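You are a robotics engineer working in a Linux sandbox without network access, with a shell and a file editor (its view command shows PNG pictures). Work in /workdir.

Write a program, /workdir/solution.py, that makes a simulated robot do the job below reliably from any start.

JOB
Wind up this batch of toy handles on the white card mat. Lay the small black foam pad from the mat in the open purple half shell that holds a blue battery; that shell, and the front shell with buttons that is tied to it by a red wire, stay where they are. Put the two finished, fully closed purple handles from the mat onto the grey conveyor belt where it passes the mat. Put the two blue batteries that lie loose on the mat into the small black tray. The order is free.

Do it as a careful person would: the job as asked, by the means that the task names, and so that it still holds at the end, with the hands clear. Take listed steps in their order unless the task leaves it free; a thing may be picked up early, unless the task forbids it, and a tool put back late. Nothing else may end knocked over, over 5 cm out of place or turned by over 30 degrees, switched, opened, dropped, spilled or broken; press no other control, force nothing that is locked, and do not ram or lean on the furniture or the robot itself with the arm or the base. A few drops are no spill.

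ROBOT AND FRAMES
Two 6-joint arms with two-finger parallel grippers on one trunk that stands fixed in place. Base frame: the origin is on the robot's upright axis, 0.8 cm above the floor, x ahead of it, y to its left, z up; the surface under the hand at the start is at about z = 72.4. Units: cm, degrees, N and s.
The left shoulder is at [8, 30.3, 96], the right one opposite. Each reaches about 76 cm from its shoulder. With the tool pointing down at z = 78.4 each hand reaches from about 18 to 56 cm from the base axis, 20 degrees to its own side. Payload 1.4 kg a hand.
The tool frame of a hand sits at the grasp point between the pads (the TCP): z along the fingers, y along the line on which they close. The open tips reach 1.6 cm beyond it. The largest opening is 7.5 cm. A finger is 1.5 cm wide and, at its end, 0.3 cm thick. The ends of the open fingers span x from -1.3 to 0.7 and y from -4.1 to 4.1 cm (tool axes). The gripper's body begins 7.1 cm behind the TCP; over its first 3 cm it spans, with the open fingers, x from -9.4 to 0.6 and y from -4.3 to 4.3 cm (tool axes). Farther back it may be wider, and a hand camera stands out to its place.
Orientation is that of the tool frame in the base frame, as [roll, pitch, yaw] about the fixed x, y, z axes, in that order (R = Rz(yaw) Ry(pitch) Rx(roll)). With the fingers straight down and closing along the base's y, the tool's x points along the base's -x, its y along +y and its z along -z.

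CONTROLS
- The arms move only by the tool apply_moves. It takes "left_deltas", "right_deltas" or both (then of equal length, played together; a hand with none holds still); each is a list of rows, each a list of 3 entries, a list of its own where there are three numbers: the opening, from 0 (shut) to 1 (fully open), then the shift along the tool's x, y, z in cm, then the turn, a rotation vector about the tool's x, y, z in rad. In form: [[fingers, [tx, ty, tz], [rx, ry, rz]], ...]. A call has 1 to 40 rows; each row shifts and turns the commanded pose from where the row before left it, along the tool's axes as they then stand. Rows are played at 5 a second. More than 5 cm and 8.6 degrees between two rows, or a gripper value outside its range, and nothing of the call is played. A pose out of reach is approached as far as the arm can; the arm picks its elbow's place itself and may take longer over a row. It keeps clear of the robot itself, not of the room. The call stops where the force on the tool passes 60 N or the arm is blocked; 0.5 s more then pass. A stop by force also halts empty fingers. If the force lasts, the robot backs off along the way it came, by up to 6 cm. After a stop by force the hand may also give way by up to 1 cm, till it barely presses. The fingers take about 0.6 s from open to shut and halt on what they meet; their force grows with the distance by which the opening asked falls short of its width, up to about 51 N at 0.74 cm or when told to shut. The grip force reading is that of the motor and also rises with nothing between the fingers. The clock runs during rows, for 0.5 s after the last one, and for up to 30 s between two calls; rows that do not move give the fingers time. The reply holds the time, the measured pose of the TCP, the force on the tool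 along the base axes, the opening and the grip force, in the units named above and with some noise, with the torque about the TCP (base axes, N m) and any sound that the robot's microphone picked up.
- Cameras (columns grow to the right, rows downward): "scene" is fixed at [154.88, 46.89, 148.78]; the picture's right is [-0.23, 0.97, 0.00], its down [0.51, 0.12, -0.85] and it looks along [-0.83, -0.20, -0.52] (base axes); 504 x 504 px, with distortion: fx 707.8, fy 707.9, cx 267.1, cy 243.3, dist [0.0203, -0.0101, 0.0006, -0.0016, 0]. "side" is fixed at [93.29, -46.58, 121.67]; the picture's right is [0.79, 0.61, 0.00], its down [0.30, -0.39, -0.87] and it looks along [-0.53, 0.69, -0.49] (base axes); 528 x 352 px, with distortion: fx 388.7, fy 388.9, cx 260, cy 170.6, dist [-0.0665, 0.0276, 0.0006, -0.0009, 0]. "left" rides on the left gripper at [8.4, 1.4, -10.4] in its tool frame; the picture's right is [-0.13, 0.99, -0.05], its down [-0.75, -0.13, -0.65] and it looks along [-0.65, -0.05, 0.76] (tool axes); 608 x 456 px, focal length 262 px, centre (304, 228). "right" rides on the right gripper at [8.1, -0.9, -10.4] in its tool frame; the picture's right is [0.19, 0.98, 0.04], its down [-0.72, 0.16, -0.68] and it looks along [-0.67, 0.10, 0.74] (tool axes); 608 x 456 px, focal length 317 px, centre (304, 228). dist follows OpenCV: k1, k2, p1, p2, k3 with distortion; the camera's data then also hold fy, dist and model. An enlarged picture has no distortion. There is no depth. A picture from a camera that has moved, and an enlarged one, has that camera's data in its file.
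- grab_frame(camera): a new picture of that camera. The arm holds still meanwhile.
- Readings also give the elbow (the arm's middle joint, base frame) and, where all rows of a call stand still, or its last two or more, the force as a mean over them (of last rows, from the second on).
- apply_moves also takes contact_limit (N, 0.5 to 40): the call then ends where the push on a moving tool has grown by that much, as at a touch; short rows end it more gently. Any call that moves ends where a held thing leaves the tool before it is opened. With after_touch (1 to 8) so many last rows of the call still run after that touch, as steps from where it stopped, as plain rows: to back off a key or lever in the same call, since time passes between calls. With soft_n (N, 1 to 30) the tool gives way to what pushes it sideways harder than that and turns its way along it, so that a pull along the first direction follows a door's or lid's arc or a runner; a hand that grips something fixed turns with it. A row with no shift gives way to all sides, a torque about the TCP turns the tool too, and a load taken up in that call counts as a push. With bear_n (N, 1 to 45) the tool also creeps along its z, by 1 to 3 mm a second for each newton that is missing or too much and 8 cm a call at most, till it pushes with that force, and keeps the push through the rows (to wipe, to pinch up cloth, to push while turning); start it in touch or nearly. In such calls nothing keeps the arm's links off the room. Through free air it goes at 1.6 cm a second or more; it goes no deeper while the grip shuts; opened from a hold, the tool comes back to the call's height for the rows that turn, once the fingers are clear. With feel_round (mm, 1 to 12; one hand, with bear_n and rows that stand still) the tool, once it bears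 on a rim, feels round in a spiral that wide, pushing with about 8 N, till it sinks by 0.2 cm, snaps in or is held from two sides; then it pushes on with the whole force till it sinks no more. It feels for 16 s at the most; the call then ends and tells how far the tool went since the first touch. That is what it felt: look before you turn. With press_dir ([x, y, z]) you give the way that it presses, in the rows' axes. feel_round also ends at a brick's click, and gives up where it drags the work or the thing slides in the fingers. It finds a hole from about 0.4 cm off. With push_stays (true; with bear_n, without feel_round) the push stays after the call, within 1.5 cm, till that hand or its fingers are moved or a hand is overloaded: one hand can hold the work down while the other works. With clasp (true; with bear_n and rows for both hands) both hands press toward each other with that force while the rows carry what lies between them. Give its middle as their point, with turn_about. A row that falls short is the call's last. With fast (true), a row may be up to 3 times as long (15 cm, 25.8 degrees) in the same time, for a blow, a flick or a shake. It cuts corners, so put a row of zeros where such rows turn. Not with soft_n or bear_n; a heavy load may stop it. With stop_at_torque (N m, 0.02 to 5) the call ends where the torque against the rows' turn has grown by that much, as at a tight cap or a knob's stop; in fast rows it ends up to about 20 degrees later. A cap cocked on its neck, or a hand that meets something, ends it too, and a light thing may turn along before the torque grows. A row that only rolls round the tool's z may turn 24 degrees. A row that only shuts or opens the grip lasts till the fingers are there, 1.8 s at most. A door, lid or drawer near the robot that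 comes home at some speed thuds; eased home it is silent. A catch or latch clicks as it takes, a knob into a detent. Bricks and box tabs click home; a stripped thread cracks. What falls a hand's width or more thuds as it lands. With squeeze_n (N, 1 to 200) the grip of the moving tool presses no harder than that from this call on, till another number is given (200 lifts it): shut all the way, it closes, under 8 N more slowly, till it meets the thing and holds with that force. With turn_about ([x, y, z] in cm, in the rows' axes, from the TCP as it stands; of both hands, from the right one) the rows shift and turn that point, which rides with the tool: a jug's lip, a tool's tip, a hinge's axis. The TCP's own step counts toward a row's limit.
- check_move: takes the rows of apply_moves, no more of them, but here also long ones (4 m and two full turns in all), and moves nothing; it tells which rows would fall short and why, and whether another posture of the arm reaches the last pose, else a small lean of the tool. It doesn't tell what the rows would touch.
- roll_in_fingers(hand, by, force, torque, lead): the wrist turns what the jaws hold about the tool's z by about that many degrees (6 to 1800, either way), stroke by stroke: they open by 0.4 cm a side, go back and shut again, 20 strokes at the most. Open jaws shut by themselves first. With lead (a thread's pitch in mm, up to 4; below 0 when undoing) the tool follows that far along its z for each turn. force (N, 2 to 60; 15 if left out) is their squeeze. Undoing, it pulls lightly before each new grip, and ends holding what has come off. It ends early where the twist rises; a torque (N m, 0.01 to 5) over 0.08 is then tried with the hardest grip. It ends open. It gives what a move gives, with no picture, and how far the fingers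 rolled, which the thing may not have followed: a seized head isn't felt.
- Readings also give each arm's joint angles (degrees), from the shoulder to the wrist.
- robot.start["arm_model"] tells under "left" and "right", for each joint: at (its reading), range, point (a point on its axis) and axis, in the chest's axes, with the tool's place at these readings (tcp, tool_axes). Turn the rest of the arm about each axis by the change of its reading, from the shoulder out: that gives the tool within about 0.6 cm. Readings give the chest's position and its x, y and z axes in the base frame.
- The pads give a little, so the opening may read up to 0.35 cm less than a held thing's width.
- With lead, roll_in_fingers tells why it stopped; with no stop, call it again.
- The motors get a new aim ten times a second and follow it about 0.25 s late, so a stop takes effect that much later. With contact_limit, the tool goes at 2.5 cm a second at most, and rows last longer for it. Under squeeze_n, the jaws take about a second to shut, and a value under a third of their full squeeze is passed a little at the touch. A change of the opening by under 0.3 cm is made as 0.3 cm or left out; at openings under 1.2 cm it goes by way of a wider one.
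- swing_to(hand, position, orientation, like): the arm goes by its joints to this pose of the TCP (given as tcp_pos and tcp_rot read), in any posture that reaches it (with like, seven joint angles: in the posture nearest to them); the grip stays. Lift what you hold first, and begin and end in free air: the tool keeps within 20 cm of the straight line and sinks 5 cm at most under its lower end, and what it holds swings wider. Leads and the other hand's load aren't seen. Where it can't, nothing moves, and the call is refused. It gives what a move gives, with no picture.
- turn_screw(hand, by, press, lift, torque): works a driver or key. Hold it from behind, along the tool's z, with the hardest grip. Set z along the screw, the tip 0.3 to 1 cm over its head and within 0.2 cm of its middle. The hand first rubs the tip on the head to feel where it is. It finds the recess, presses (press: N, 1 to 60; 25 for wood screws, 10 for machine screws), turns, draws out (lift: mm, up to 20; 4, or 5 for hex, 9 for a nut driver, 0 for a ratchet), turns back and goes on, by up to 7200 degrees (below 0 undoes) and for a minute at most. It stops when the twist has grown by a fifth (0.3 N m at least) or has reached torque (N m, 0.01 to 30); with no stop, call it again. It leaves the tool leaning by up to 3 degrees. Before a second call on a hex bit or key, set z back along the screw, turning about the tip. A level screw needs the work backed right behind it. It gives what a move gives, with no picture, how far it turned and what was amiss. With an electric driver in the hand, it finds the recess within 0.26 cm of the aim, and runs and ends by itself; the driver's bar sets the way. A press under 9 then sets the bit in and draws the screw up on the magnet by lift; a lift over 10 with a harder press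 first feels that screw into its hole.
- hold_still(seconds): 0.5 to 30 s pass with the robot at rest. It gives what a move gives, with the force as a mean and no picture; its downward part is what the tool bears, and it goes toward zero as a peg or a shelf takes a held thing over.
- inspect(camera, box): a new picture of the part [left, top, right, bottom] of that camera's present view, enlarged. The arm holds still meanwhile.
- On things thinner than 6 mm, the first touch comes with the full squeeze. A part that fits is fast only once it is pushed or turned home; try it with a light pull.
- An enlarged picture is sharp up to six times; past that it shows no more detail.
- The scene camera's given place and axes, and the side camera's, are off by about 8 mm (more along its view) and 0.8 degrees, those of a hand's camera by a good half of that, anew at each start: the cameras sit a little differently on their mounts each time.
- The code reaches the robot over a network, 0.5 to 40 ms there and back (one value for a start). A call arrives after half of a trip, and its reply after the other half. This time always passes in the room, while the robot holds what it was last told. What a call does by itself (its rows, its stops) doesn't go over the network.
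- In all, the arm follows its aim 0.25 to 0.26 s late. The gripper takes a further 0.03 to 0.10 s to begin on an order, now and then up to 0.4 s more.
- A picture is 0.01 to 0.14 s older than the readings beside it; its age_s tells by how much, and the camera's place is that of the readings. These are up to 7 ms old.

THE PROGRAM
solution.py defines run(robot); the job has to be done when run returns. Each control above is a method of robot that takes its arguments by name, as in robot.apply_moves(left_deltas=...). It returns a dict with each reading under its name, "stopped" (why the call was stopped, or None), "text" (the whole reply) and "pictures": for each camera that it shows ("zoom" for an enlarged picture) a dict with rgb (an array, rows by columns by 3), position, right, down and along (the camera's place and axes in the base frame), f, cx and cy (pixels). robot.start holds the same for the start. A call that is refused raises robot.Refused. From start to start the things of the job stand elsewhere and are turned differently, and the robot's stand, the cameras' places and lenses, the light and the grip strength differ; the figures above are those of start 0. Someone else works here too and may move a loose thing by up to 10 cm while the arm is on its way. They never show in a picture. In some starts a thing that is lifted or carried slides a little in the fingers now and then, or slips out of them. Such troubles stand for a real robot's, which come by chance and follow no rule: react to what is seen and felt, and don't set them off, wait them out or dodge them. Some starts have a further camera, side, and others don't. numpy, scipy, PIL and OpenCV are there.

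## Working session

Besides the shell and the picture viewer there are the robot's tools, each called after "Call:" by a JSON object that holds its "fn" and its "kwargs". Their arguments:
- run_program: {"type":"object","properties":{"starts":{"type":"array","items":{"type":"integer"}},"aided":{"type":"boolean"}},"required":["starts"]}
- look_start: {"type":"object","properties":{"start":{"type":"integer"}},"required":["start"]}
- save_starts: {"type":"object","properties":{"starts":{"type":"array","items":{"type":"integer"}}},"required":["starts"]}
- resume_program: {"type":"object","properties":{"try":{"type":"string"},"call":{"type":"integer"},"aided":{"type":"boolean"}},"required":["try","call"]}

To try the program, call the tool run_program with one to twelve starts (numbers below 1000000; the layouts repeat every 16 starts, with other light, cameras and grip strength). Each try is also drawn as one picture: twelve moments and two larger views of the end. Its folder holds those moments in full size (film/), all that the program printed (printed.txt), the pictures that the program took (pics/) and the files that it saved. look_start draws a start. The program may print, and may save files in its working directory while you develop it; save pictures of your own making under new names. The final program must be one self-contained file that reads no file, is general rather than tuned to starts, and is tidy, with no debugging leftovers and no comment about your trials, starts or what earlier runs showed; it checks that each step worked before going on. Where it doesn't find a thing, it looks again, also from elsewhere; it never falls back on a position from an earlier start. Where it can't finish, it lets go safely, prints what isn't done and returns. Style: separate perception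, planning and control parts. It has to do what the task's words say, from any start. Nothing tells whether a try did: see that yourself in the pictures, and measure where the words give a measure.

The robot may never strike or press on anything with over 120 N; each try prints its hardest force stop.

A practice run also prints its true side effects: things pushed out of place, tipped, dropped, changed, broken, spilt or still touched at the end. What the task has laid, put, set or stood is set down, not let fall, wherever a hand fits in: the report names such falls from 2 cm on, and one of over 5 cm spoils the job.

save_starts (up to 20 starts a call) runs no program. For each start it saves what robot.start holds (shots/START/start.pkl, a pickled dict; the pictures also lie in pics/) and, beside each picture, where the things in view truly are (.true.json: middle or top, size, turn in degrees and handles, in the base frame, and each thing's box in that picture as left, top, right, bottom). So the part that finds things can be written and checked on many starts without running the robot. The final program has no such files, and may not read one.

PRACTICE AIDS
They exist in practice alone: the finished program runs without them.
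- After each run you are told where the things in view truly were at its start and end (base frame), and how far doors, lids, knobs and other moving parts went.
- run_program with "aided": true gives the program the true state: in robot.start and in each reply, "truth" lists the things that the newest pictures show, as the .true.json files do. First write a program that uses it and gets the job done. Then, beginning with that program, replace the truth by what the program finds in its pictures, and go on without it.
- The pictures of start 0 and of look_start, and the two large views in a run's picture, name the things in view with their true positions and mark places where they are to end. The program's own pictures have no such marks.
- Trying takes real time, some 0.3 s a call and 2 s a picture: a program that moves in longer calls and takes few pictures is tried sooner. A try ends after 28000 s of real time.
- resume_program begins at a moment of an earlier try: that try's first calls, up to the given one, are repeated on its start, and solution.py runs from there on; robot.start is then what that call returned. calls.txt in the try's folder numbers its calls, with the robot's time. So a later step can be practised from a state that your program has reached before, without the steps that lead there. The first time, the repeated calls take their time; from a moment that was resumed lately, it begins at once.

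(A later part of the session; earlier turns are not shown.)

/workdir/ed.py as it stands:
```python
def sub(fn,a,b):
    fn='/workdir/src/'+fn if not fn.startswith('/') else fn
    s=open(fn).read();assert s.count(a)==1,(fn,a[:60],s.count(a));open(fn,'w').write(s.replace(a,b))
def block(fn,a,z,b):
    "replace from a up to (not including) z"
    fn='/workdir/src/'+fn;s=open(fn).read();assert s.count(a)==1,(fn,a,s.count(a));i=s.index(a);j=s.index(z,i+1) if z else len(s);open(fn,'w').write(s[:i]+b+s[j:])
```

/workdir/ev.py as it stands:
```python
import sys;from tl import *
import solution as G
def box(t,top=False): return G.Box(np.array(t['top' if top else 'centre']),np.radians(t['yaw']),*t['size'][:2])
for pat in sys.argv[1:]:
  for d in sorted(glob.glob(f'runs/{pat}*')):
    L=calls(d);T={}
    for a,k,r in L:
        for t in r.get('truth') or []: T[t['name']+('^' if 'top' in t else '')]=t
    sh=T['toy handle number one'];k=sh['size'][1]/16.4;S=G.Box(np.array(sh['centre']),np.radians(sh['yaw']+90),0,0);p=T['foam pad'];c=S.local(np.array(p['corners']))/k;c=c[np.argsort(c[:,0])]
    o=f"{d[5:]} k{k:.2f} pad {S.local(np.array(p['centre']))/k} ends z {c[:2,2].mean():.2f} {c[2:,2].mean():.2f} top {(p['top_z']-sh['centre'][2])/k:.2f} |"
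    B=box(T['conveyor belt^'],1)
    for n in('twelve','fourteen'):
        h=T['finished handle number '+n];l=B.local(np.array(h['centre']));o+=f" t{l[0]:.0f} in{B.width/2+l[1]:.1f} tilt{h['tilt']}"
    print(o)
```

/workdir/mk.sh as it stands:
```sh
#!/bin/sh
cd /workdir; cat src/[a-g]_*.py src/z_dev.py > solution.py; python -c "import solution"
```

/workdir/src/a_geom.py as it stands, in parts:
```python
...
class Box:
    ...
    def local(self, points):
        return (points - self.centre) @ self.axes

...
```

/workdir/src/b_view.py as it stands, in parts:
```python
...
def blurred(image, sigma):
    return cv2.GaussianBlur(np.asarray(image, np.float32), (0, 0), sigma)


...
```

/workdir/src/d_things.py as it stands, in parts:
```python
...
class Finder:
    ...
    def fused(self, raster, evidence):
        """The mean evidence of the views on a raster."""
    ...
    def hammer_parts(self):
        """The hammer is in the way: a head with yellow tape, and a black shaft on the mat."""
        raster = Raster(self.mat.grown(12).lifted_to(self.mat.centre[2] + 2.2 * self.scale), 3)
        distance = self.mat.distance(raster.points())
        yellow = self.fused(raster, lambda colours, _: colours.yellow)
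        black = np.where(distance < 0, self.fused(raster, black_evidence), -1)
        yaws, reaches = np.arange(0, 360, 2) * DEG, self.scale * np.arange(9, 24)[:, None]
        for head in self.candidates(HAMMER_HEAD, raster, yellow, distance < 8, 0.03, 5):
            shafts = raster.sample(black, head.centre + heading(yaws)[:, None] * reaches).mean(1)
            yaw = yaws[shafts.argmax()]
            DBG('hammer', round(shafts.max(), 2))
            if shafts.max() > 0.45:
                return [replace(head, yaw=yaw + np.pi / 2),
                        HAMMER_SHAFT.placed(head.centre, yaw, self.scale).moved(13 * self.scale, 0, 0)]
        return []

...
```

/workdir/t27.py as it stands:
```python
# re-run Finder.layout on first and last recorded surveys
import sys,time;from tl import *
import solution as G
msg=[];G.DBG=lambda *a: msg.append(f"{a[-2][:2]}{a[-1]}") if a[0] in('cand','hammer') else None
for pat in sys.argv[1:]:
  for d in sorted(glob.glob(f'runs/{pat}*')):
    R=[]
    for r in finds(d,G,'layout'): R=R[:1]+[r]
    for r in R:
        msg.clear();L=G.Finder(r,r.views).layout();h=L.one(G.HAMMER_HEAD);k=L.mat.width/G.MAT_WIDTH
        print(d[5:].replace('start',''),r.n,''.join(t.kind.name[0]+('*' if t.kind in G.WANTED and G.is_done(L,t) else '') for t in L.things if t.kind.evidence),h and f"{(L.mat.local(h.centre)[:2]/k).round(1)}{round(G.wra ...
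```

Call:
{"fn": "run_program", "kwargs": {"starts": [39,46,38,51,26,28,31], "aided": true}}

```text
start 39: the program ran to its end; ended at 28 s after 29 calls; force stops 0; side effects: none; picture: runs/015_start39/film.png
truly, at the start (base frame, cm): foam pad middle [34.7, 61.6, 85.0]; toy handle number one middle [40.2, 49.0, 85.2], turned -41.0 degrees; finished handle number twelve middle [60.1, 48.0, 86.2], turned 30.0 degrees; conveyor belt top [67.3, 69.6, 84.1], turned -50.0 degrees; finished handle number fourteen middle [35.2, 31.9, 86.2], turned 44.0 degrees; spare battery middle [46.6, 29.5, 85.1], turned -109.0 degrees; small parts tray top [54.4, 15.2, 84.4], turned 41.0 degrees; spare battery middle [60.0, 38.8, 85.1], turned -39.0 degrees; crumpled wad of tape middle [46.2, 22.6, 84.5], turned -88.0 degrees; crumpled wad of tape middle [42.9, 20.4, 84.5], turned 25.0 degrees; finished handle number fourteen mode button middle [34.7, 32.3, 88.2], slid to -0.0 (shut 0.0, open 0.1); small parts tray middle [54.4, 15.2, 85.2], turned 41.0 degrees; finished handle number fourteen power button middle [33.6, 33.5, 88.3], slid to -0.0 (shut 0.0, open 0.1); toy handle number one plus button middle [42.5, 44.7, 86.7], slid to -0.0 (shut 0.0, open 0.1); front shell middle [43.0, 45.2, 85.6], turned -45.0 degrees; toy handle number one mode button middle [43.5, 45.7, 86.8], slid to -0.0 (shut 0.0, open 0.1)
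truly, at the end (base frame, cm): foam pad middle [34.7, 61.6, 85.0]; toy handle number one middle [40.2, 49.0, 85.2], turned -41.0 degrees; finished handle number twelve middle [60.1, 48.0, 86.2], turned 30.0 degrees; conveyor belt top [67.3, 69.6, 84.1], turned -50.0 degrees; finished handle number fourteen middle [35.2, 31.9, 86.2], turned 44.0 degrees; spare battery middle [46.6, 29.5, 85.1], turned -109.0 degrees; small parts tray top [54.4, 15.2, 84.4], turned 41.0 degrees; spare battery middle [60.0, 38.8, 85.1], turned -39.0 degrees; finished handle number fourteen minus button middle [36.7, 30.3, 87.9], slid to -0.0 (shut 0.0, open 0.1); finished handle number fourteen plus button middle [35.7, 31.3, 88.1], slid to -0.0 (shut 0.0, open 0.1); finished handle number fourteen mode button middle [34.7, 32.3, 88.2], slid to -0.0 (shut 0.0, open 0.1); toy handle number one plus button middle [42.5, 44.7, 86.7], slid to -0.0 (shut 0.0, open 0.1); crumpled wad of tape middle [46.2, 22.6, 84.5], turned -88.0 degrees; toy handle number one mode button middle [43.5, 45.7, 86.8], slid to -0.0 (shut 0.0, open 0.1); toy handle number one power button middle [44.7, 46.9, 86.8], slid to -0.0 (shut 0.0, open 0.1); front shell middle [43.0, 45.2, 85.6], turned -45.0 degrees
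truly, parts that move: finished handle number fourteen mode button slides from 0 (shut) to 1 (open) mm: -0 at the start, -0 to -0 on the way, -0 at the end; finished handle number fourteen power button slides from 0 (shut) to 1 (open) mm: -0 at the start, -0 to -0 on the way, -0 at the end; toy handle number one plus button slides from 0 (shut) to 1 (open) mm: -0 at the start, -0 to -0 on the way, -0 at the end; toy handle number one mode button slides from 0 (shut) to 1 (open) mm: -0 at the start, -0 to -0 on the way, -0 at the end; toy handle number one minus button slides from 0 (shut) to 1 (open) mm: -0 at the start, -0 to -0 on the way, -0 at the end; finished handle number fourteen plus button slides from 0 (shut) to 1 (open) mm: -0 at the start, -0 to -0 on the way, -0 at the end; finished handle number fourteen minus button slides from 0 (shut) to 1 (open) mm: -0 at the start, -0 to -0 on the way, -0 at the end; toy handle number one power button slides from 0 (shut) to 1 (open) mm: -0 at the start, -0 to -0 on the way, -0 at the end
^^^^^^^^^^^^^^^^^^^^^^^^^^^^^^^^^^^^^^^^^^^^^^^^^^^^^^^^^^^^^^^^^^^^^^^^^^^^^^^^^^^^^^^^^^^^^^^^^^^^^^^^^^^^^^^^^^^^^^^^^^^^^^^^
  File "solution.py", line 1888, in <genexpr>
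    _wrap(Finder, 'layout', lambda s, L: DBG('LAYOUT', ' '.join(f"{t.kind.name[:2]}{L.mat.local(t.centre)[:2].round(1).tolist()}{'*' if t.kind in WANTED and is_done(L, t) else ''}" for t in L.things), L.belt and L.mat.local(L.belt.at(0, L.belt.width / 2))))
                                                                                                                                                             ~~~~~~~^^^^^^
  File "solution.py", line 1165, in is_done
    along, across = [goal.length / 2, goal.width / 2] - np.abs(goal.local(ends)).max(0)
                    ~~~~~~~~~~~~~~~~~~~~~~~~~~~~~~~~~~^~~~~~~~~~~~~~~~~~~~~~~~~~~~~~~~~
ValueError: operands could not be broadcast together with shapes (2,) (3,)

start 46: the program ran to its end; ended at 35 s after 33 calls; force stops 0; side effects: none; picture: runs/015_start46/film.png
truly, at the start (base frame, cm): foam pad middle [50.6, 37.5, 84.1]; toy handle number one middle [47.8, 24.0, 84.3], turned -77.0 degrees; finished handle number twelve middle [33.4, 17.3, 85.4], turned -173.0 degrees; conveyor belt top [81.9, 25.1, 83.3], turned -85.0 degrees; finished handle number fourteen middle [61.5, 13.2, 85.4], turned 177.0 degrees; spare battery middle [41.9, 6.7, 84.3], turned 106.0 degrees; small parts tray top [50.4, -6.9, 83.6], turned -89.0 degrees; spare battery middle [53.0, 10.5, 84.3], turned 92.0 degrees; spare back shell middle [47.5, -26.7, 84.4], turned 97.0 degrees; shell tray middle [49.0, -28.5, 85.8], turned -83.0 degrees; spare back shell middle [48.2, -35.3, 84.4], turned 96.0 degrees; cracked back shell middle [50.5, -30.8, 84.4], turned -83.0 degrees; spare back shell middle [49.8, -22.1, 84.4], turned -83.0 degrees; finished handle number twelve minus button middle [33.1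, 19.5, 87.1], slid to -0.0 (shut 0.0, open 0.1); finished handle number twelve plus button middle [33.3, 18.1, 87.2], slid to -0.0 (shut 0.0, open 0.1); finished handle number twelve mode button middle [33.5, 16.7, 87.3], slid to -0.0 (shut 0.0, open 0.1)
truly, at the end (base frame, cm): foam pad middle [50.6, 37.5, 84.1]; toy handle number one middle [47.8, 24.0, 84.3], turned -77.0 degrees; finished handle number twelve middle [33.4, 17.3, 85.4], turned -173.0 degrees; conveyor belt top [81.9, 25.1, 83.3], turned -85.0 degrees; finished handle number fourteen middle [61.5, 13.2, 85.4], turned 177.0 degrees; spare battery middle [41.9, 6.7, 84.3], turned 106.0 degrees; small parts tray top [50.4, -6.9, 83.6], turned -89.0 degrees; spare battery middle [53.0, 10.5, 84.3], turned 92.0 degrees; crumpled wad of tape middle [37.4, -1.0, 83.7], turned -123.0 degrees; small parts tray middle [50.4, -6.9, 84.3], turned -89.0 degrees; crumpled wad of tape middle [33.4, -0.9, 83.6], turned -10.0 degrees; wire tool rest middle [54.4, -14.8, 86.1], turned -83.0 degrees; finished handle number twelve power button middle [33.7, 15.0, 87.5], slid to -0.0 (shut 0.0, open 0.1); spare back shell middle [49.8, -22.1, 84.4], turned -83.0 degrees; finished handle number fourteen power button middle [61.4, 10.9, 87.5], slid to -0.0 (shut 0.0, open 0.1); finished handle number twelve mode button middle [33.5, 16.7, 87.3], slid to -0.0 (shut 0.0, open 0.1)
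truly, parts that move: finished handle number twelve minus button slides from 0 (shut) to 1 (open) mm: -0 at the start, -0 to -0 on the way, -0 at the end; finished handle number twelve plus button slides from 0 (shut) to 1 (open) mm: -0 at the start, -0 to -0 on the way, -0 at the end; finished handle number twelve mode button slides from 0 (shut) to 1 (open) mm: -0 at the start, -0 to -0 on the way, -0 at the end; start button slides from 0 (shut) to 4 (open) mm: -0 at the start, -0 to -0 on the way, -0 at the end; stop button slides from 0 (shut) to 4 (open) mm: -0 at the start, -0 to -0 on the way, -0 at the end; finished handle number twelve power button slides from 0 (shut) to 1 (open) mm: -0 at the start, -0 to -0 on the way, -0 at the end; toy handle number one minus button slides from 0 (shut) to 1 (open) mm: -0 at the start, -0 to -0 on the way, -0 at the end; toy handle number one plus button slides from 0 (shut) to 1 (open) mm: -0 at the start, -0 to -0 on the way, -0 at the end
^^^^^^^^^^^^^^^^^^^^^^^^^^^^^^^^^^^^^^^^^^^^^^^^^^^^^^^^^^^^^^^^^^^^^^^^^^^^^^^^^^^^^^^^^^^^^^^^^^^^^^^^^^^^^^^^^^^^^^^^^^^^^^^^
  File "solution.py", line 1888, in <genexpr>
    _wrap(Finder, 'layout', lambda s, L: DBG('LAYOUT', ' '.join(f"{t.kind.name[:2]}{L.mat.local(t.centre)[:2].round(1).tolist()}{'*' if t.kind in WANTED and is_done(L, t) else ''}" for t in L.things), L.belt and L.mat.local(L.belt.at(0, L.belt.width / 2))))
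                                                                                                                                                             ~~~~~~~^^^^^^
  File "solution.py", line 1165, in is_done
    along, across = [goal.length / 2, goal.width / 2] - np.abs(goal.local(ends)).max(0)
                    ~~~~~~~~~~~~~~~~~~~~~~~~~~~~~~~~~~^~~~~~~~~~~~~~~~~~~~~~~~~~~~~~~~~
ValueError: operands could not be broadcast together with shapes (2,) (3,)

start 38: the program ran to its end; ended at 40 s after 30 calls; force stops 0; side effects: none; picture: runs/015_start38/film.png
truly, at the start (base frame, cm): foam pad middle [47.9, 21.6, 81.7]; toy handle number one middle [45.1, 8.7, 81.9], turned -77.0 degrees; finished handle number twelve middle [59.5, -5.3, 82.9], turned 5.0 degrees; conveyor belt top [77.8, 9.5, 80.9], turned -86.0 degrees; finished handle number fourteen middle [32.5, -3.9, 82.9], turned 5.0 degrees; spare battery middle [44.5, -9.2, 81.8], turned 121.0 degrees; small parts tray top [49.4, -21.0, 81.2], turned 95.0 degrees; spare battery middle [54.0, -6.0, 81.8], turned 170.0 degrees; finished handle number fourteen minus button middle [32.7, -6.0, 84.6], slid to -0.0 (shut 0.0, open 0.1); finished handle number fourteen plus button middle [32.6, -4.6, 84.7], slid to -0.0 (shut 0.0, open 0.1); finished handle number fourteen mode button middle [32.5, -3.3, 84.8], slid to -0.0 (shut 0.0, open 0.1); finished handle number fourteen power button middle [32.3, -1.7, 84.9], slid to -0.0 (shut 0.0, open 0.1); crumpled wad of tape middle [31.2, -15.2, 81.2], turned -11.0 degrees; crumpled wad of tape middle [34.9, -15.3, 81.3], turned -124.0 degrees; flat strip of tape middle [27.6, 13.2, 81.2], turned -54.0 degrees; toy handle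 number one minus button middle [43.2, 3.8, 83.3], slid to -0.0 (shut 0.0, open 0.1)
truly, at the end (base frame, cm): foam pad middle [47.9, 21.6, 81.7]; toy handle number one middle [45.1, 8.7, 81.9], turned -77.0 degrees; finished handle number twelve middle [59.5, -5.3, 82.9], turned 5.0 degrees; conveyor belt top [77.8, 9.5, 80.9], turned -86.0 degrees; finished handle number fourteen middle [32.5, -3.9, 82.9], turned 5.0 degrees; spare battery middle [44.5, -9.2, 81.8], turned 121.0 degrees; small parts tray top [49.4, -21.0, 81.2], turned 95.0 degrees; spare battery middle [54.0, -6.0, 81.8], turned 170.0 degrees; small parts tray middle [49.4, -21.0, 81.9], turned 95.0 degrees; finished handle number fourteen minus button middle [32.7, -6.0, 84.6], slid to -0.0 (shut 0.0, open 0.1); finished handle number twelve minus button middle [59.7, -7.3, 84.5], slid to -0.0 (shut 0.0, open 0.1); finished handle number fourteen plus button middle [32.6, -4.6, 84.7], slid to -0.0 (shut 0.0, open 0.1); finished handle number twelve plus button middle [59.6, -6.0, 84.7], slid to -0.0 (shut 0.0, open 0.1); finished handle number twelve mode button middle [59.4, -4.6, 84.8], slid to -0.0 (shut 0.0, open 0.1); finished handle number fourteen mode button middle [32.5, -3.3, 84.8], slid to -0.0 (shut 0.0, open 0.1); crumpled wad of tape middle [31.2, -15.2, 81.2], turned -11.0 degrees
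truly, parts that move: finished handle number fourteen minus button slides from 0 (shut) to 1 (open) mm: -0 at the start, -0 to -0 on the way, -0 at the end; finished handle number fourteen plus button slides from 0 (shut) to 1 (open) mm: -0 at the start, -0 to -0 on the way, -0 at the end; finished handle number fourteen mode button slides from 0 (shut) to 1 (open) mm: -0 at the start, -0 to -0 on the way, -0 at the end; finished handle number fourteen power button slides from 0 (shut) to 1 (open) mm: -0 at the start, -0 to -0 on the way, -0 at the end; toy handle number one minus button slides from 0 (shut) to 1 (open) mm: -0 at the start, -0 to -0 on the way, -0 at the end; toy handle number one plus button slides from 0 (shut) to 1 (open) mm: -0 at the start, -0 to -0 on the way, -0 at the end; toy handle number one mode button slides from 0 (shut) to 1 (open) mm: -0 at the start, -0 to -0 on the way, -0 at the end; toy handle number one power button slides from 0 (shut) to 1 (open) mm: -0 at the start, -0 to -0 on the way, -0 at the end
^^^^^^^^^^^^^^^^^^^^^^^^^^^^^^^^^^^^^^^^^^^^^^^^^^^^^^^^^^^^^^^^^^^^^^^^^^^^^^^^^^^^^^^^^^^^^^^^^^^^^^^^^^^^^^^^^^^^^^^^^^^^^^^^
  File "solution.py", line 1888, in <genexpr>
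    _wrap(Finder, 'layout', lambda s, L: DBG('LAYOUT', ' '.join(f"{t.kind.name[:2]}{L.mat.local(t.centre)[:2].round(1).tolist()}{'*' if t.kind in WANTED and is_done(L, t) else ''}" for t in L.things), L.belt and L.mat.local(L.belt.at(0, L.belt.width / 2))))
                                                                                                                                                             ~~~~~~~^^^^^^
  File "solution.py", line 1165, in is_done
    along, across = [goal.length / 2, goal.width / 2] - np.abs(goal.local(ends)).max(0)
                    ~~~~~~~~~~~~~~~~~~~~~~~~~~~~~~~~~~^~~~~~~~~~~~~~~~~~~~~~~~~~~~~~~~~
ValueError: operands could not be broadcast together with shapes (2,) (3,)

start 51: the program ran to its end; ended at 45 s after 27 calls; force stops 0; side effects: none; picture: runs/015_start51/film.png
truly, at the start (base frame, cm): foam pad middle [42.4, 31.4, 72.3]; toy handle number one middle [39.0, 20.0, 72.5], turned -82.0 degrees; finished handle number twelve middle [25.5, 14.8, 73.4], turned 11.0 degrees; conveyor belt top [68.2, 18.4, 71.6], turned -90.0 degrees; finished handle number fourteen middle [51.4, 8.7, 73.4], turned -4.0 degrees; spare battery middle [34.3, 8.5, 72.5], turned -24.0 degrees; small parts tray top [40.9, -6.3, 71.9], turned -89.0 degrees; spare battery middle [33.8, 2.8, 72.5], turned -51.0 degrees; small parts tray middle [40.9, -6.3, 72.5], turned -89.0 degrees; crumpled wad of tape middle [28.1, -0.6, 72.0], turned -128.0 degrees; wire tool rest middle [41.7, -13.7, 74.3], turned -88.0 degrees; crumpled wad of tape middle [24.8, -0.3, 71.9], turned -15.0 degrees; spare back shell middle [38.5, -20.6, 72.6], turned -97.0 degrees; spare back shell middle [35.7, -23.9, 72.6], turned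 83.0 degrees; finished handle number twelve minus button middle [25.9, 13.0, 74.9], slid to -0.0 (shut 0.0, open 0.1); finished handle number twelve plus button middle [25.7, 14.2, 75.0], slid to -0.0 (shut 0.0, open 0.1)
truly, at the end (base frame, cm): foam pad middle [42.4, 31.4, 72.3]; toy handle number one middle [39.0, 20.0, 72.5], turned -82.0 degrees; finished handle number twelve middle [25.5, 14.8, 73.4], turned 11.0 degrees; conveyor belt top [68.2, 18.4, 71.6], turned -90.0 degrees; finished handle number fourteen middle [51.4, 8.7, 73.4], turned -4.0 degrees; spare battery middle [34.3, 8.5, 72.5], turned -24.0 degrees; small parts tray top [40.9, -6.3, 71.9], turned -89.0 degrees; spare battery middle [33.8, 2.8, 72.5], turned -51.0 degrees; small parts tray middle [40.9, -6.3, 72.5], turned -89.0 degrees; finished handle number fourteen minus button middle [51.2, 6.9, 74.9], slid to -0.0 (shut 0.0, open 0.1); finished handle number fourteen plus button middle [51.3, 8.1, 75.0], slid to -0.0 (shut 0.0, open 0.1); finished handle number fourteen mode button middle [51.4, 9.3, 75.1], slid to -0.0 (shut 0.0, open 0.1); finished handle number fourteen power button middle [51.5, 10.7, 75.2], slid to -0.0 (shut 0.0, open 0.1); wire tool rest middle [41.7, -13.7, 74.3], turned -88.0 degrees; toy handle number one plus button middle [38.1, 15.9, 73.8], slid to -0.0 (shut 0.0, open 0.1); toy handle number one mode button middle [39.3, 16.0, 73.9], slid to -0.0 (shut 0.0, open 0.1)
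truly, parts that move: finished handle number twelve minus button slides from 0 (shut) to 1 (open) mm: -0 at the start, -0 to -0 on the way, -0 at the end; finished handle number twelve plus button slides from 0 (shut) to 1 (open) mm: -0 at the start, -0 to -0 on the way, -0 at the end; stop button slides from 0 (shut) to 4 (open) mm: -0 at the start, -0 to -0 on the way, -0 at the end; start button slides from 0 (shut) to 4 (open) mm: -0 at the start, -0 to -0 on the way, -0 at the end; toy handle number one power button slides from 0 (shut) to 1 (open) mm: -0 at the start, -0 to -0 on the way, -0 at the end; toy handle number one mode button slides from 0 (shut) to 1 (open) mm: -0 at the start, -0 to -0 on the way, -0 at the end; toy handle number one plus button slides from 0 (shut) to 1 (open) mm: -0 at the start, -0 to -0 on the way, -0 at the end; toy handle number one minus button slides from 0 (shut) to 1 (open) mm: -0 at the start, -0 to -0 on the way, -0 at the end
^^^^^^^^^^^^^^^^^^^^^^^^^^^^^^^^^^^^^^^^^^^^^^^^^^^^^^^^^^^^^^^^^^^^^^^^^^^^^^^^^^^^^^^^^^^^^^^^^^^^^^^^^^^^^^^^^^^^^^^^^^^^^^^^
  File "solution.py", line 1888, in <genexpr>
    _wrap(Finder, 'layout', lambda s, L: DBG('LAYOUT', ' '.join(f"{t.kind.name[:2]}{L.mat.local(t.centre)[:2].round(1).tolist()}{'*' if t.kind in WANTED and is_done(L, t) else ''}" for t in L.things), L.belt and L.mat.local(L.belt.at(0, L.belt.width / 2))))
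                                                                                                                                                             ~~~~~~~^^^^^^
  File "solution.py", line 1165, in is_done
    along, across = [goal.length / 2, goal.width / 2] - np.abs(goal.local(ends)).max(0)
                    ~~~~~~~~~~~~~~~~~~~~~~~~~~~~~~~~~~^~~~~~~~~~~~~~~~~~~~~~~~~~~~~~~~~
ValueError: operands could not be broadcast together with shapes (2,) (3,)

start 26: the program ran to its end; ended at 44 s after 29 calls; force stops 0; side effects: none; picture: runs/015_start26/film.png
truly, at the start (base frame, cm): foam pad middle [40.9, 29.8, 73.8]; toy handle number one middle [37.3, 18.4, 74.0], turned -82.0 degrees; finished handle number twelve middle [50.1, 12.8, 74.9], turned 169.0 degrees; conveyor belt top [66.8, 16.4, 73.0], turned -91.0 degrees; finished handle number fourteen middle [24.1, 10.5, 74.9], turned 0.0 degrees; spare battery middle [30.9, -0.7, 73.9], turned 48.0 degrees; small parts tray top [38.7, -7.9, 73.3], turned -93.0 degrees; spare battery middle [37.3, 1.9, 73.9], turned 146.0 degrees; small parts tray middle [38.7, -7.9, 74.0], turned -93.0 degrees; wire tool rest middle [39.1, -15.6, 75.4], turned -89.0 degrees; crumpled wad of tape middle [26.1, -2.2, 73.4], turned -129.0 degrees; crumpled wad of tape middle [22.8, -1.8, 73.3], turned -16.0 degrees; spare back shell middle [36.6, -22.5, 74.0], turned -96.0 degrees; finished handle number fourteen minus button middle [24.1, 8.7, 76.4], slid to -0.0 (shut 0.0, open 0.1); finished handle number fourteen plus button middle [24.1, 9.9, 76.5], slid to -0.0 (shut 0.0, open 0.1); spare back shell middle [33.8, -25.9, 74.0], turned 84.0 degrees
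truly, at the end (base frame, cm): foam pad middle [40.9, 29.8, 73.8]; toy handle number one middle [37.3, 18.4, 74.0], turned -82.0 degrees; finished handle number twelve middle [50.1, 12.8, 74.9], turned 169.0 degrees; conveyor belt top [66.8, 16.4, 73.0], turned -91.0 degrees; finished handle number fourteen middle [24.1, 10.5, 74.9], turned 0.0 degrees; spare battery middle [30.9, -0.7, 73.9], turned 48.0 degrees; small parts tray top [38.7, -7.9, 73.3], turned -93.0 degrees; spare battery middle [37.3, 1.9, 73.9], turned 146.0 degrees; small parts tray middle [38.7, -7.9, 74.0], turned -93.0 degrees; crumpled wad of tape middle [26.1, -2.2, 73.4], turned -129.0 degrees; wire tool rest middle [39.1, -15.6, 75.4], turned -89.0 degrees; crumpled wad of tape middle [22.8, -1.8, 73.3], turned -16.0 degrees; finished handle number fourteen minus button middle [24.1, 8.7, 76.4], slid to -0.0 (shut 0.0, open 0.1); toy handle number one plus button middle [36.4, 14.3, 75.3], slid to -0.0 (shut 0.0, open 0.1); toy handle number one mode button middle [37.6, 14.4, 75.3], slid to -0.0 (shut 0.0, open 0.1); toy handle number one minus button middle [35.1, 14.2, 75.2], slid to -0.0 (shut 0.0, open 0.1)
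truly, parts that move: finished handle number fourteen minus button slides from 0 (shut) to 1 (open) mm: -0 at the start, -0 to -0 on the way, -0 at the end; finished handle number fourteen plus button slides from 0 (shut) to 1 (open) mm: -0 at the start, -0 to -0 on the way, -0 at the end; start button slides from 0 (shut) to 4 (open) mm: -0 at the start, -0 to -0 on the way, -0 at the end; stop button slides from 0 (shut) to 4 (open) mm: -0 at the start, -0 to -0 on the way, -0 at the end; speed dial turns from -90 (shut) to 90 (open) degrees: 0 at the start, 0 to 0 on the way, 0 at the end; direction switch turns from -30 (shut) to 30 (open) degrees: -30 at the start, -30 to -30 on the way, -30 at the end; reset button slides from 0 (shut) to 4 (open) mm: -0 at the start, -0 to -0 on the way, -0 at the end; main switch turns from -45 (shut) to 45 (open) degrees: 45 at the start, 45 to 45 on the way, 45 at the end
^^^^^^^^^^^^^^^^^^^^^^^^^^^^^^^^^^^^^^^^^^^^^^^^^^^^^^^^^^^^^^^^^^^^^^^^^^^^^^^^^^^^^^^^^^^^^^^^^^^^^^^^^^^^^^^^^^^^^^^^^^^^^^^^
  File "solution.py", line 1888, in <genexpr>
    _wrap(Finder, 'layout', lambda s, L: DBG('LAYOUT', ' '.join(f"{t.kind.name[:2]}{L.mat.local(t.centre)[:2].round(1).tolist()}{'*' if t.kind in WANTED and is_done(L, t) else ''}" for t in L.things), L.belt and L.mat.local(L.belt.at(0, L.belt.width / 2))))
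                                                                                                                                                             ~~~~~~~^^^^^^
  File "solution.py", line 1165, in is_done
    along, across = [goal.length / 2, goal.width / 2] - np.abs(goal.local(ends)).max(0)
                    ~~~~~~~~~~~~~~~~~~~~~~~~~~~~~~~~~~^~~~~~~~~~~~~~~~~~~~~~~~~~~~~~~~~
ValueError: operands could not be broadcast together with shapes (2,) (3,)

start 28: the program ran to its end; ended at 36 s after 30 calls; force stops 0; side effects: none; picture: runs/015_start28/film.png
truly, at the start (base frame, cm): foam pad middle [47.8, 37.8, 82.9]; toy handle number one middle [44.6, 24.5, 83.1], turned -79.0 degrees; finished handle number twelve middle [58.0, 15.0, 84.1], turned 171.0 degrees; conveyor belt top [78.4, 24.4, 82.0], turned -88.0 degrees; finished handle number fourteen middle [30.3, 16.1, 84.1], turned 3.0 degrees; spare battery middle [40.0, 2.8, 83.0], turned -103.0 degrees; small parts tray top [47.0, -6.5, 82.3], turned -85.0 degrees; spare battery middle [42.8, 12.1, 83.0], turned -97.0 degrees; finished handle number fourteen power button middle [30.2, 18.4, 86.2], slid to -0.0 (shut 0.0, open 0.1); finished handle number fourteen mode button middle [30.3, 16.8, 86.1], slid to -0.0 (shut 0.0, open 0.1); finished handle number fourteen plus button middle [30.3, 15.4, 86.0], slid to -0.0 (shut 0.0, open 0.1); flat strip of tape middle [26.6, 29.8, 82.3], turned -56.0 degrees; crumpled wad of tape middle [29.4, 0.3, 82.4], turned -13.0 degrees; finished handle number fourteen minus button middle [30.4, 13.9, 85.8], slid to -0.0 (shut 0.0, open 0.1); crumpled wad of tape middle [33.3, 0.1, 82.4], turned -126.0 degrees; toy handle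 number one minus button middle [42.4, 19.6, 84.5], slid to -0.0 (shut 0.0, open 0.1)
truly, at the end (base frame, cm): foam pad middle [47.8, 37.8, 82.9]; toy handle number one middle [44.6, 24.5, 83.1], turned -79.0 degrees; finished handle number twelve middle [58.0, 15.0, 84.1], turned 171.0 degrees; conveyor belt top [78.4, 24.4, 82.0], turned -88.0 degrees; finished handle number fourteen middle [30.3, 16.1, 84.1], turned 3.0 degrees; spare battery middle [40.0, 2.8, 83.0], turned -103.0 degrees; small parts tray top [47.0, -6.5, 82.3], turned -85.0 degrees; spare battery middle [42.8, 12.1, 83.0], turned -97.0 degrees; small parts tray middle [47.0, -6.5, 83.1], turned -85.0 degrees; crumpled wad of tape middle [33.3, 0.1, 82.4], turned -126.0 degrees; crumpled wad of tape middle [29.4, 0.3, 82.4], turned -13.0 degrees; wire tool rest middle [49.7, -14.2, 85.0], turned -86.0 degrees; finished handle number fourteen minus button middle [30.4, 13.9, 85.8], slid to -0.0 (shut 0.0, open 0.1); crumpled wad of tape middle [28.7, 56.0, 87.7], turned -16.0 degrees; finished handle number fourteen plus button middle [30.3, 15.4, 86.0], slid to -0.0 (shut 0.0, open 0.1); finished handle number fourteen mode button middle [30.3, 16.8, 86.1], slid to -0.0 (shut 0.0, open 0.1)
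truly, parts that move: finished handle number fourteen power button slides from 0 (shut) to 1 (open) mm: -0 at the start, -0 to -0 on the way, -0 at the end; finished handle number fourteen mode button slides from 0 (shut) to 1 (open) mm: -0 at the start, -0 to -0 on the way, -0 at the end; finished handle number fourteen plus button slides from 0 (shut) to 1 (open) mm: -0 at the start, -0 to -0 on the way, -0 at the end; finished handle number fourteen minus button slides from 0 (shut) to 1 (open) mm: -0 at the start, -0 to -0 on the way, -0 at the end; toy handle number one minus button slides from 0 (shut) to 1 (open) mm: -0 at the start, -0 to -0 on the way, -0 at the end; start button slides from 0 (shut) to 4 (open) mm: -0 at the start, -0 to -0 on the way, -0 at the end; speed dial turns from -90 (shut) to 90 (open) degrees: 0 at the start, 0 to 0 on the way, 0 at the end; toy handle number one plus button slides from 0 (shut) to 1 (open) mm: -0 at the start, -0 to -0 on the way, -0 at the end
^^^^^^^^^^^^^^^^^^^^^^^^^^^^^^^^^^^^^^^^^^^^^^^^^^^^^^^^^^^^^^^^^^^^^^^^^^^^^^^^^^^^^^^^^^^^^^^^^^^^^^^^^^^^^^^^^^^^^^^^^^^^^^^^
  File "solution.py", line 1888, in <genexpr>
    _wrap(Finder, 'layout', lambda s, L: DBG('LAYOUT', ' '.join(f"{t.kind.name[:2]}{L.mat.local(t.centre)[:2].round(1).tolist()}{'*' if t.kind in WANTED and is_done(L, t) else ''}" for t in L.things), L.belt and L.mat.local(L.belt.at(0, L.belt.width / 2))))
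                                                                                                                                                             ~~~~~~~^^^^^^
  File "solution.py", line 1165, in is_done
    along, across = [goal.length / 2, goal.width / 2] - np.abs(goal.local(ends)).max(0)
                    ~~~~~~~~~~~~~~~~~~~~~~~~~~~~~~~~~~^~~~~~~~~~~~~~~~~~~~~~~~~~~~~~~~~
ValueError: operands could not be broadcast together with shapes (2,) (3,)

start 31: the program ran to its end; ended at 33 s after 27 calls; force stops 0; side effects: none; picture: runs/015_start31/film.png
truly, at the start (base frame, cm): foam pad middle [44.6, 37.4, 83.4]; toy handle number one middle [40.6, 24.3, 83.6], turned -82.0 degrees; finished handle number twelve middle [23.6, 12.9, 84.6], turned -3.0 degrees; conveyor belt top [74.3, 22.2, 82.5], turned -91.0 degrees; finished handle number fourteen middle [54.3, 11.8, 84.6], turned -176.0 degrees; spare battery middle [32.6, 8.4, 83.5], turned -164.0 degrees; small parts tray top [42.6, -6.2, 82.8], turned -87.0 degrees; spare battery middle [46.4, 12.0, 83.5], turned -5.0 degrees; cracked back shell middle [38.1, -30.0, 83.6], turned -89.0 degrees; shell tray middle [36.9, -27.7, 85.0], turned -89.0 degrees; spare back shell middle [35.5, -34.2, 83.6], turned 91.0 degrees; spare back shell middle [35.6, -25.7, 83.6], turned 91.0 degrees; spare back shell middle [38.3, -21.4, 83.6], turned -89.0 degrees; wire tool rest middle [43.6, -14.4, 85.6], turned -88.0 degrees; flat strip of tape middle [23.0, 30.6, 82.8], turned -59.0 degrees; card mat top [39.9, 27.6, 82.8], turned -89.0 degrees
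truly, at the end (base frame, cm): foam pad middle [44.6, 37.4, 83.4]; toy handle number one middle [40.6, 24.3, 83.6], turned -82.0 degrees; finished handle number twelve middle [23.6, 12.9, 84.6], turned -3.0 degrees; conveyor belt top [74.3, 22.2, 82.5], turned -91.0 degrees; finished handle number fourteen middle [54.3, 11.8, 84.6], turned -176.0 degrees; spare battery middle [32.6, 8.4, 83.5], turned -164.0 degrees; small parts tray top [42.6, -6.2, 82.8], turned -87.0 degrees; spare battery middle [46.4, 12.0, 83.5], turned -5.0 degrees; small parts tray middle [42.6, -6.2, 83.6], turned -87.0 degrees; crumpled wad of tape middle [28.0, 0.6, 82.9], turned -129.0 degrees; wire tool rest middle [43.6, -14.4, 85.6], turned -88.0 degrees; crumpled wad of tape middle [24.1, 1.0, 82.9], turned -16.0 degrees; crumpled wad of tape middle [26.6, 56.6, 88.2], turned -19.0 degrees; finished handle number twelve minus button middle [23.5, 10.7, 86.3], slid to -0.0 (shut 0.0, open 0.1); finished handle number twelve plus button middle [23.6, 12.1, 86.4], slid to -0.0 (shut 0.0, open 0.1); finished handle number twelve mode button middle [23.7, 13.5, 86.6], slid to -0.0 (shut 0.0, open 0.1)
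truly, parts that move: speed dial turns from -90 (shut) to 90 (open) degrees: 0 at the start, 0 to 0 on the way, 0 at the end; direction switch turns from -30 (shut) to 30 (open) degrees: -30 at the start, -30 to -30 on the way, -30 at the end; toy handle number one minus button slides from 0 (shut) to 1 (open) mm: -0 at the start, -0 to -0 on the way, -0 at the end; toy handle number one plus button slides from 0 (shut) to 1 (open) mm: -0 at the start, -0 to -0 on the way, -0 at the end; toy handle number one mode button slides from 0 (shut) to 1 (open) mm: -0 at the start, -0 to -0 on the way, -0 at the end; toy handle number one power button slides from 0 (shut) to 1 (open) mm: -0 at the start, -0 to -0 on the way, -0 at the end; finished handle number twelve minus button slides from 0 (shut) to 1 (open) mm: -0 at the start, -0 to -0 on the way, -0 at the end; finished handle number twelve plus button slides from 0 (shut) to 1 (open) mm: -0 at the start, -0 to -0 on the way, -0 at the end
^^^^^^^^^^^^^^^^^^^^^^^^^^^^^^^^^^^^^^^^^^^^^^^^^^^^^^^^^^^^^^^^^^^^^^^^^^^^^^^^^^^^^^^^^^^^^^^^^^^^^^^^^^^^^^^^^^^^^^^^^^^^^^^^
  File "solution.py", line 1888, in <genexpr>
    _wrap(Finder, 'layout', lambda s, L: DBG('LAYOUT', ' '.join(f"{t.kind.name[:2]}{L.mat.local(t.centre)[:2].round(1).tolist()}{'*' if t.kind in WANTED and is_done(L, t) else ''}" for t in L.things), L.belt and L.mat.local(L.belt.at(0, L.belt.width / 2))))
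                                                                                                                                                             ~~~~~~~^^^^^^
  File "solution.py", line 1165, in is_done
    along, across = [goal.length / 2, goal.width / 2] - np.abs(goal.local(ends)).max(0)
                    ~~~~~~~~~~~~~~~~~~~~~~~~~~~~~~~~~~^~~~~~~~~~~~~~~~~~~~~~~~~~~~~~~~~
ValueError: operands could not be broadcast together with shapes (2,) (3,)
```

```bash
cd /workdir && export OMP_NUM_THREADS=1 OPENBLAS_NUM_THREADS=1 && python - <<'E'
from ed import *
sub('e_plan.py','np.abs(goal.local(ends)).max(0)','np.abs(goal.local(ends)[:, :2]).max(0)')
sub('/workdir/t27.py','{a[-1]}','{a[-1]:.2f}')
E
./mk.sh; (python t27.py 013 > /tmp/a.txt &  python t27.py 015 014_start24 > /tmp/b.txt; wait); cat /tmp/a.txt /tmp/b.txt
```

```text
013_13 32 hhfobbtf [ 17.5 -17. ]-6 tr1.39 ha0.26 ha0.00 ha0.21 ha0.92 
013_13 206 h*h*fob*b*tf* [ 18.8 -17. ]2 tr1.01 ha0.26 ha0.00 ha0.23 ha0.89 
013_2 31 hhfobbtf [ 15.9 -18. ]-8 tr1.53 ha0.24 ha0.92 
013_2 198 h*h*fob*b*tf* [ 15.9 -17.1]-8 tr1.05 ha0.25 ha0.89 
013_27 32 hhfobbtf [ 15.4 -15.9]-11 tr1.47 ha0.23 ha0.87 
013_27 230 h*h*fob*b*tf* [ 15.9 -15.7]-9 tr0.91 ha0.22 ha0.91 
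013_4 29 hhfobbtf [ 18.5 -16.8]1 tr1.65 ha0.19 ha0.82 
013_4 232 h*h*fob*b*tf* [ 18.5 -16.8]1 tr1.35 ha0.20 ha0.81 Traceback (most recent call last):
  File "/workdir/t27.py", line 8, in <module>
    for r in finds(d,G,'layout'): R=R[:1]+[r]
             ~~~~~^^^^^^^^^^^^^^
  File "/workdir/tl.py", line 70, in finds
    f=open(d+'/finder.pkl','rb');K={k.name:k for k in vars(G).values() if isinstance(k,G.Kind)}
FileNotFoundError: [Errno 2] No such file or directory: 'runs/015_start26/finder.pkl'
```

Call:
{"fn": "run_program", "kwargs": {"starts": [39], "aided": true}}

```text
start 39: the program ran to its end; ended at 238 s after 158 calls; force stops 0; side effects: none; picture: runs/016_start39/film.png
truly, at the start (base frame, cm): foam pad middle [34.7, 61.6, 85.0]; toy handle number one middle [40.2, 49.0, 85.2], turned -41.0 degrees; finished handle number twelve middle [60.1, 48.0, 86.2], turned 30.0 degrees; conveyor belt top [67.3, 69.6, 84.1], turned -50.0 degrees; finished handle number fourteen middle [35.2, 31.9, 86.2], turned 44.0 degrees; spare battery middle [46.6, 29.5, 85.1], turned -109.0 degrees; small parts tray top [54.4, 15.2, 84.4], turned 41.0 degrees; spare battery middle [60.0, 38.8, 85.1], turned -39.0 degrees; crumpled wad of tape middle [46.2, 22.6, 84.5], turned -88.0 degrees; crumpled wad of tape middle [42.9, 20.4, 84.5], turned 25.0 degrees; finished handle number fourteen mode button middle [34.7, 32.3, 88.2], slid to -0.0 (shut 0.0, open 0.1); small parts tray middle [54.4, 15.2, 85.2], turned 41.0 degrees; finished handle number fourteen power button middle [33.6, 33.5, 88.3], slid to -0.0 (shut 0.0, open 0.1); toy handle number one plus button middle [42.5, 44.7, 86.7], slid to -0.0 (shut 0.0, open 0.1); front shell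 middle [43.0, 45.2, 85.6], turned -45.0 degrees; toy handle number one mode button middle [43.5, 45.7, 86.8], slid to -0.0 (shut 0.0, open 0.1)
truly, at the end (base frame, cm): foam pad middle [35.9, 43.5, 86.3]; toy handle number one middle [40.3, 48.9, 85.2], turned -41.0 degrees; finished handle number twelve middle [50.8, 75.3, 85.9], turned 39.0 degrees; conveyor belt top [67.3, 69.6, 84.1], turned -50.0 degrees; finished handle number fourteen middle [65.5, 58.0, 86.0], turned -141.0 degrees; spare battery middle [52.2, 17.5, 85.2], turned -105.0 degrees; small parts tray top [54.4, 15.2, 84.4], turned 41.0 degrees; spare battery middle [55.0, 13.7, 85.2], turned -128.0 degrees; flat strip of tape middle [22.8, 42.1, 84.4], turned -18.0 degrees; toy handle number one plus button middle [42.6, 44.6, 86.7], slid to -0.0 (shut 0.0, open 0.1); card mat top [37.6, 50.9, 84.4], turned -48.0 degrees; toy handle number one mode button middle [43.6, 45.6, 86.8], slid to -0.0 (shut 0.0, open 0.1); battery middle [41.2, 49.8, 85.6], turned -41.0 degrees; front shell middle [43.1, 45.1, 85.6], turned -45.0 degrees; toy handle number one power button middle [44.8, 46.8, 86.8], slid to -0.0 (shut 0.0, open 0.1); crumpled wad of tape middle [8.2, 64.4, 89.9], turned 22.0 degrees
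truly, parts that move: finished handle number fourteen mode button slides from 0 (shut) to 1 (open) mm: -0 at the start, -0 to -0 on the way, -0 at the end; finished handle number fourteen power button slides from 0 (shut) to 1 (open) mm: -0 at the start, -0 to -0 on the way, -0 at the end; toy handle number one plus button slides from 0 (shut) to 1 (open) mm: -0 at the start, -0 to -0 on the way, -0 at the end; toy handle number one mode button slides from 0 (shut) to 1 (open) mm: -0 at the start, -0 to -0 on the way, -0 at the end; toy handle number one minus button slides from 0 (shut) to 1 (open) mm: -0 at the start, -0 to -0 on the way, -0 at the end; finished handle number fourteen plus button slides from 0 (shut) to 1 (open) mm: -0 at the start, -0 to -0 on the way, -0 at the end; finished handle number fourteen minus button slides from 0 (shut) to 1 (open) mm: -0 at the start, -0 to -0 on the way, -0 at the end; toy handle number one power button slides from 0 (shut) to 1 (open) mm: -0 at the start, -0 to -0 on the way, -0 at the end
```

```bash
cd /workdir && export OMP_NUM_THREADS=1 OPENBLAS_NUM_THREADS=1 && python - <<'E'
from ed import *
sub('d_things.py','yellow = self.fused(raster, lambda colours, _: colours.yellow)','yellow = blurred(self.fused(raster, lambda colours, _: colours.yellow), 2 * raster.scale)')
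E
./mk.sh; rm -rf runs/015*; (python t27.py 013_start[14] > /tmp/a.txt &  python t27.py 013_start2 > /tmp/b.txt; wait); cat /tmp/a.txt /tmp/b.txt; python mv.py 016; python ev.py 016
```

```text
013_13 32 hhfobbtf [ 17.5 -17. ]-6 tr1.39 ha0.17 ha0.00 ha0.14 ha0.92 
013_13 206 h*h*fob*b*tf* [ 17.5 -17. ]-4 tr1.01 ha0.17 ha0.00 ha0.15 ha0.89 
013_4 29 hhfobbtf [ 16.5 -16.2]-7 tr1.65 ha0.12 ha0.89 
013_4 232 h*h*fob*b*tf* [ 16.5 -16.2]-7 tr1.35 ha0.13 ha0.91 
013_2 31 hhfobbtf [ 16.8 -16.8]-6 tr1.53 ha0.16 ha0.94 
013_2 198 h*h*fob*b*tf* [ 16.8 -16.8]-4 tr1.05 ha0.17 ha0.91 
013_27 32 hhfobbtf [ 16.8 -16.2]-5 tr1.47 ha0.15 ha0.91 
013_27 230 h*h*fob*b*tf* [ 16.5 -16.2]-7 tr0.91 ha0.15 ha0.92 
016_start39 
016_start39 k1.14 pad [-6.11 -0.19  0.96] ends z 1.36 0.66 top 2.02 | t-15 in6.0 tilt17 t8 in6.1 tilt15
```

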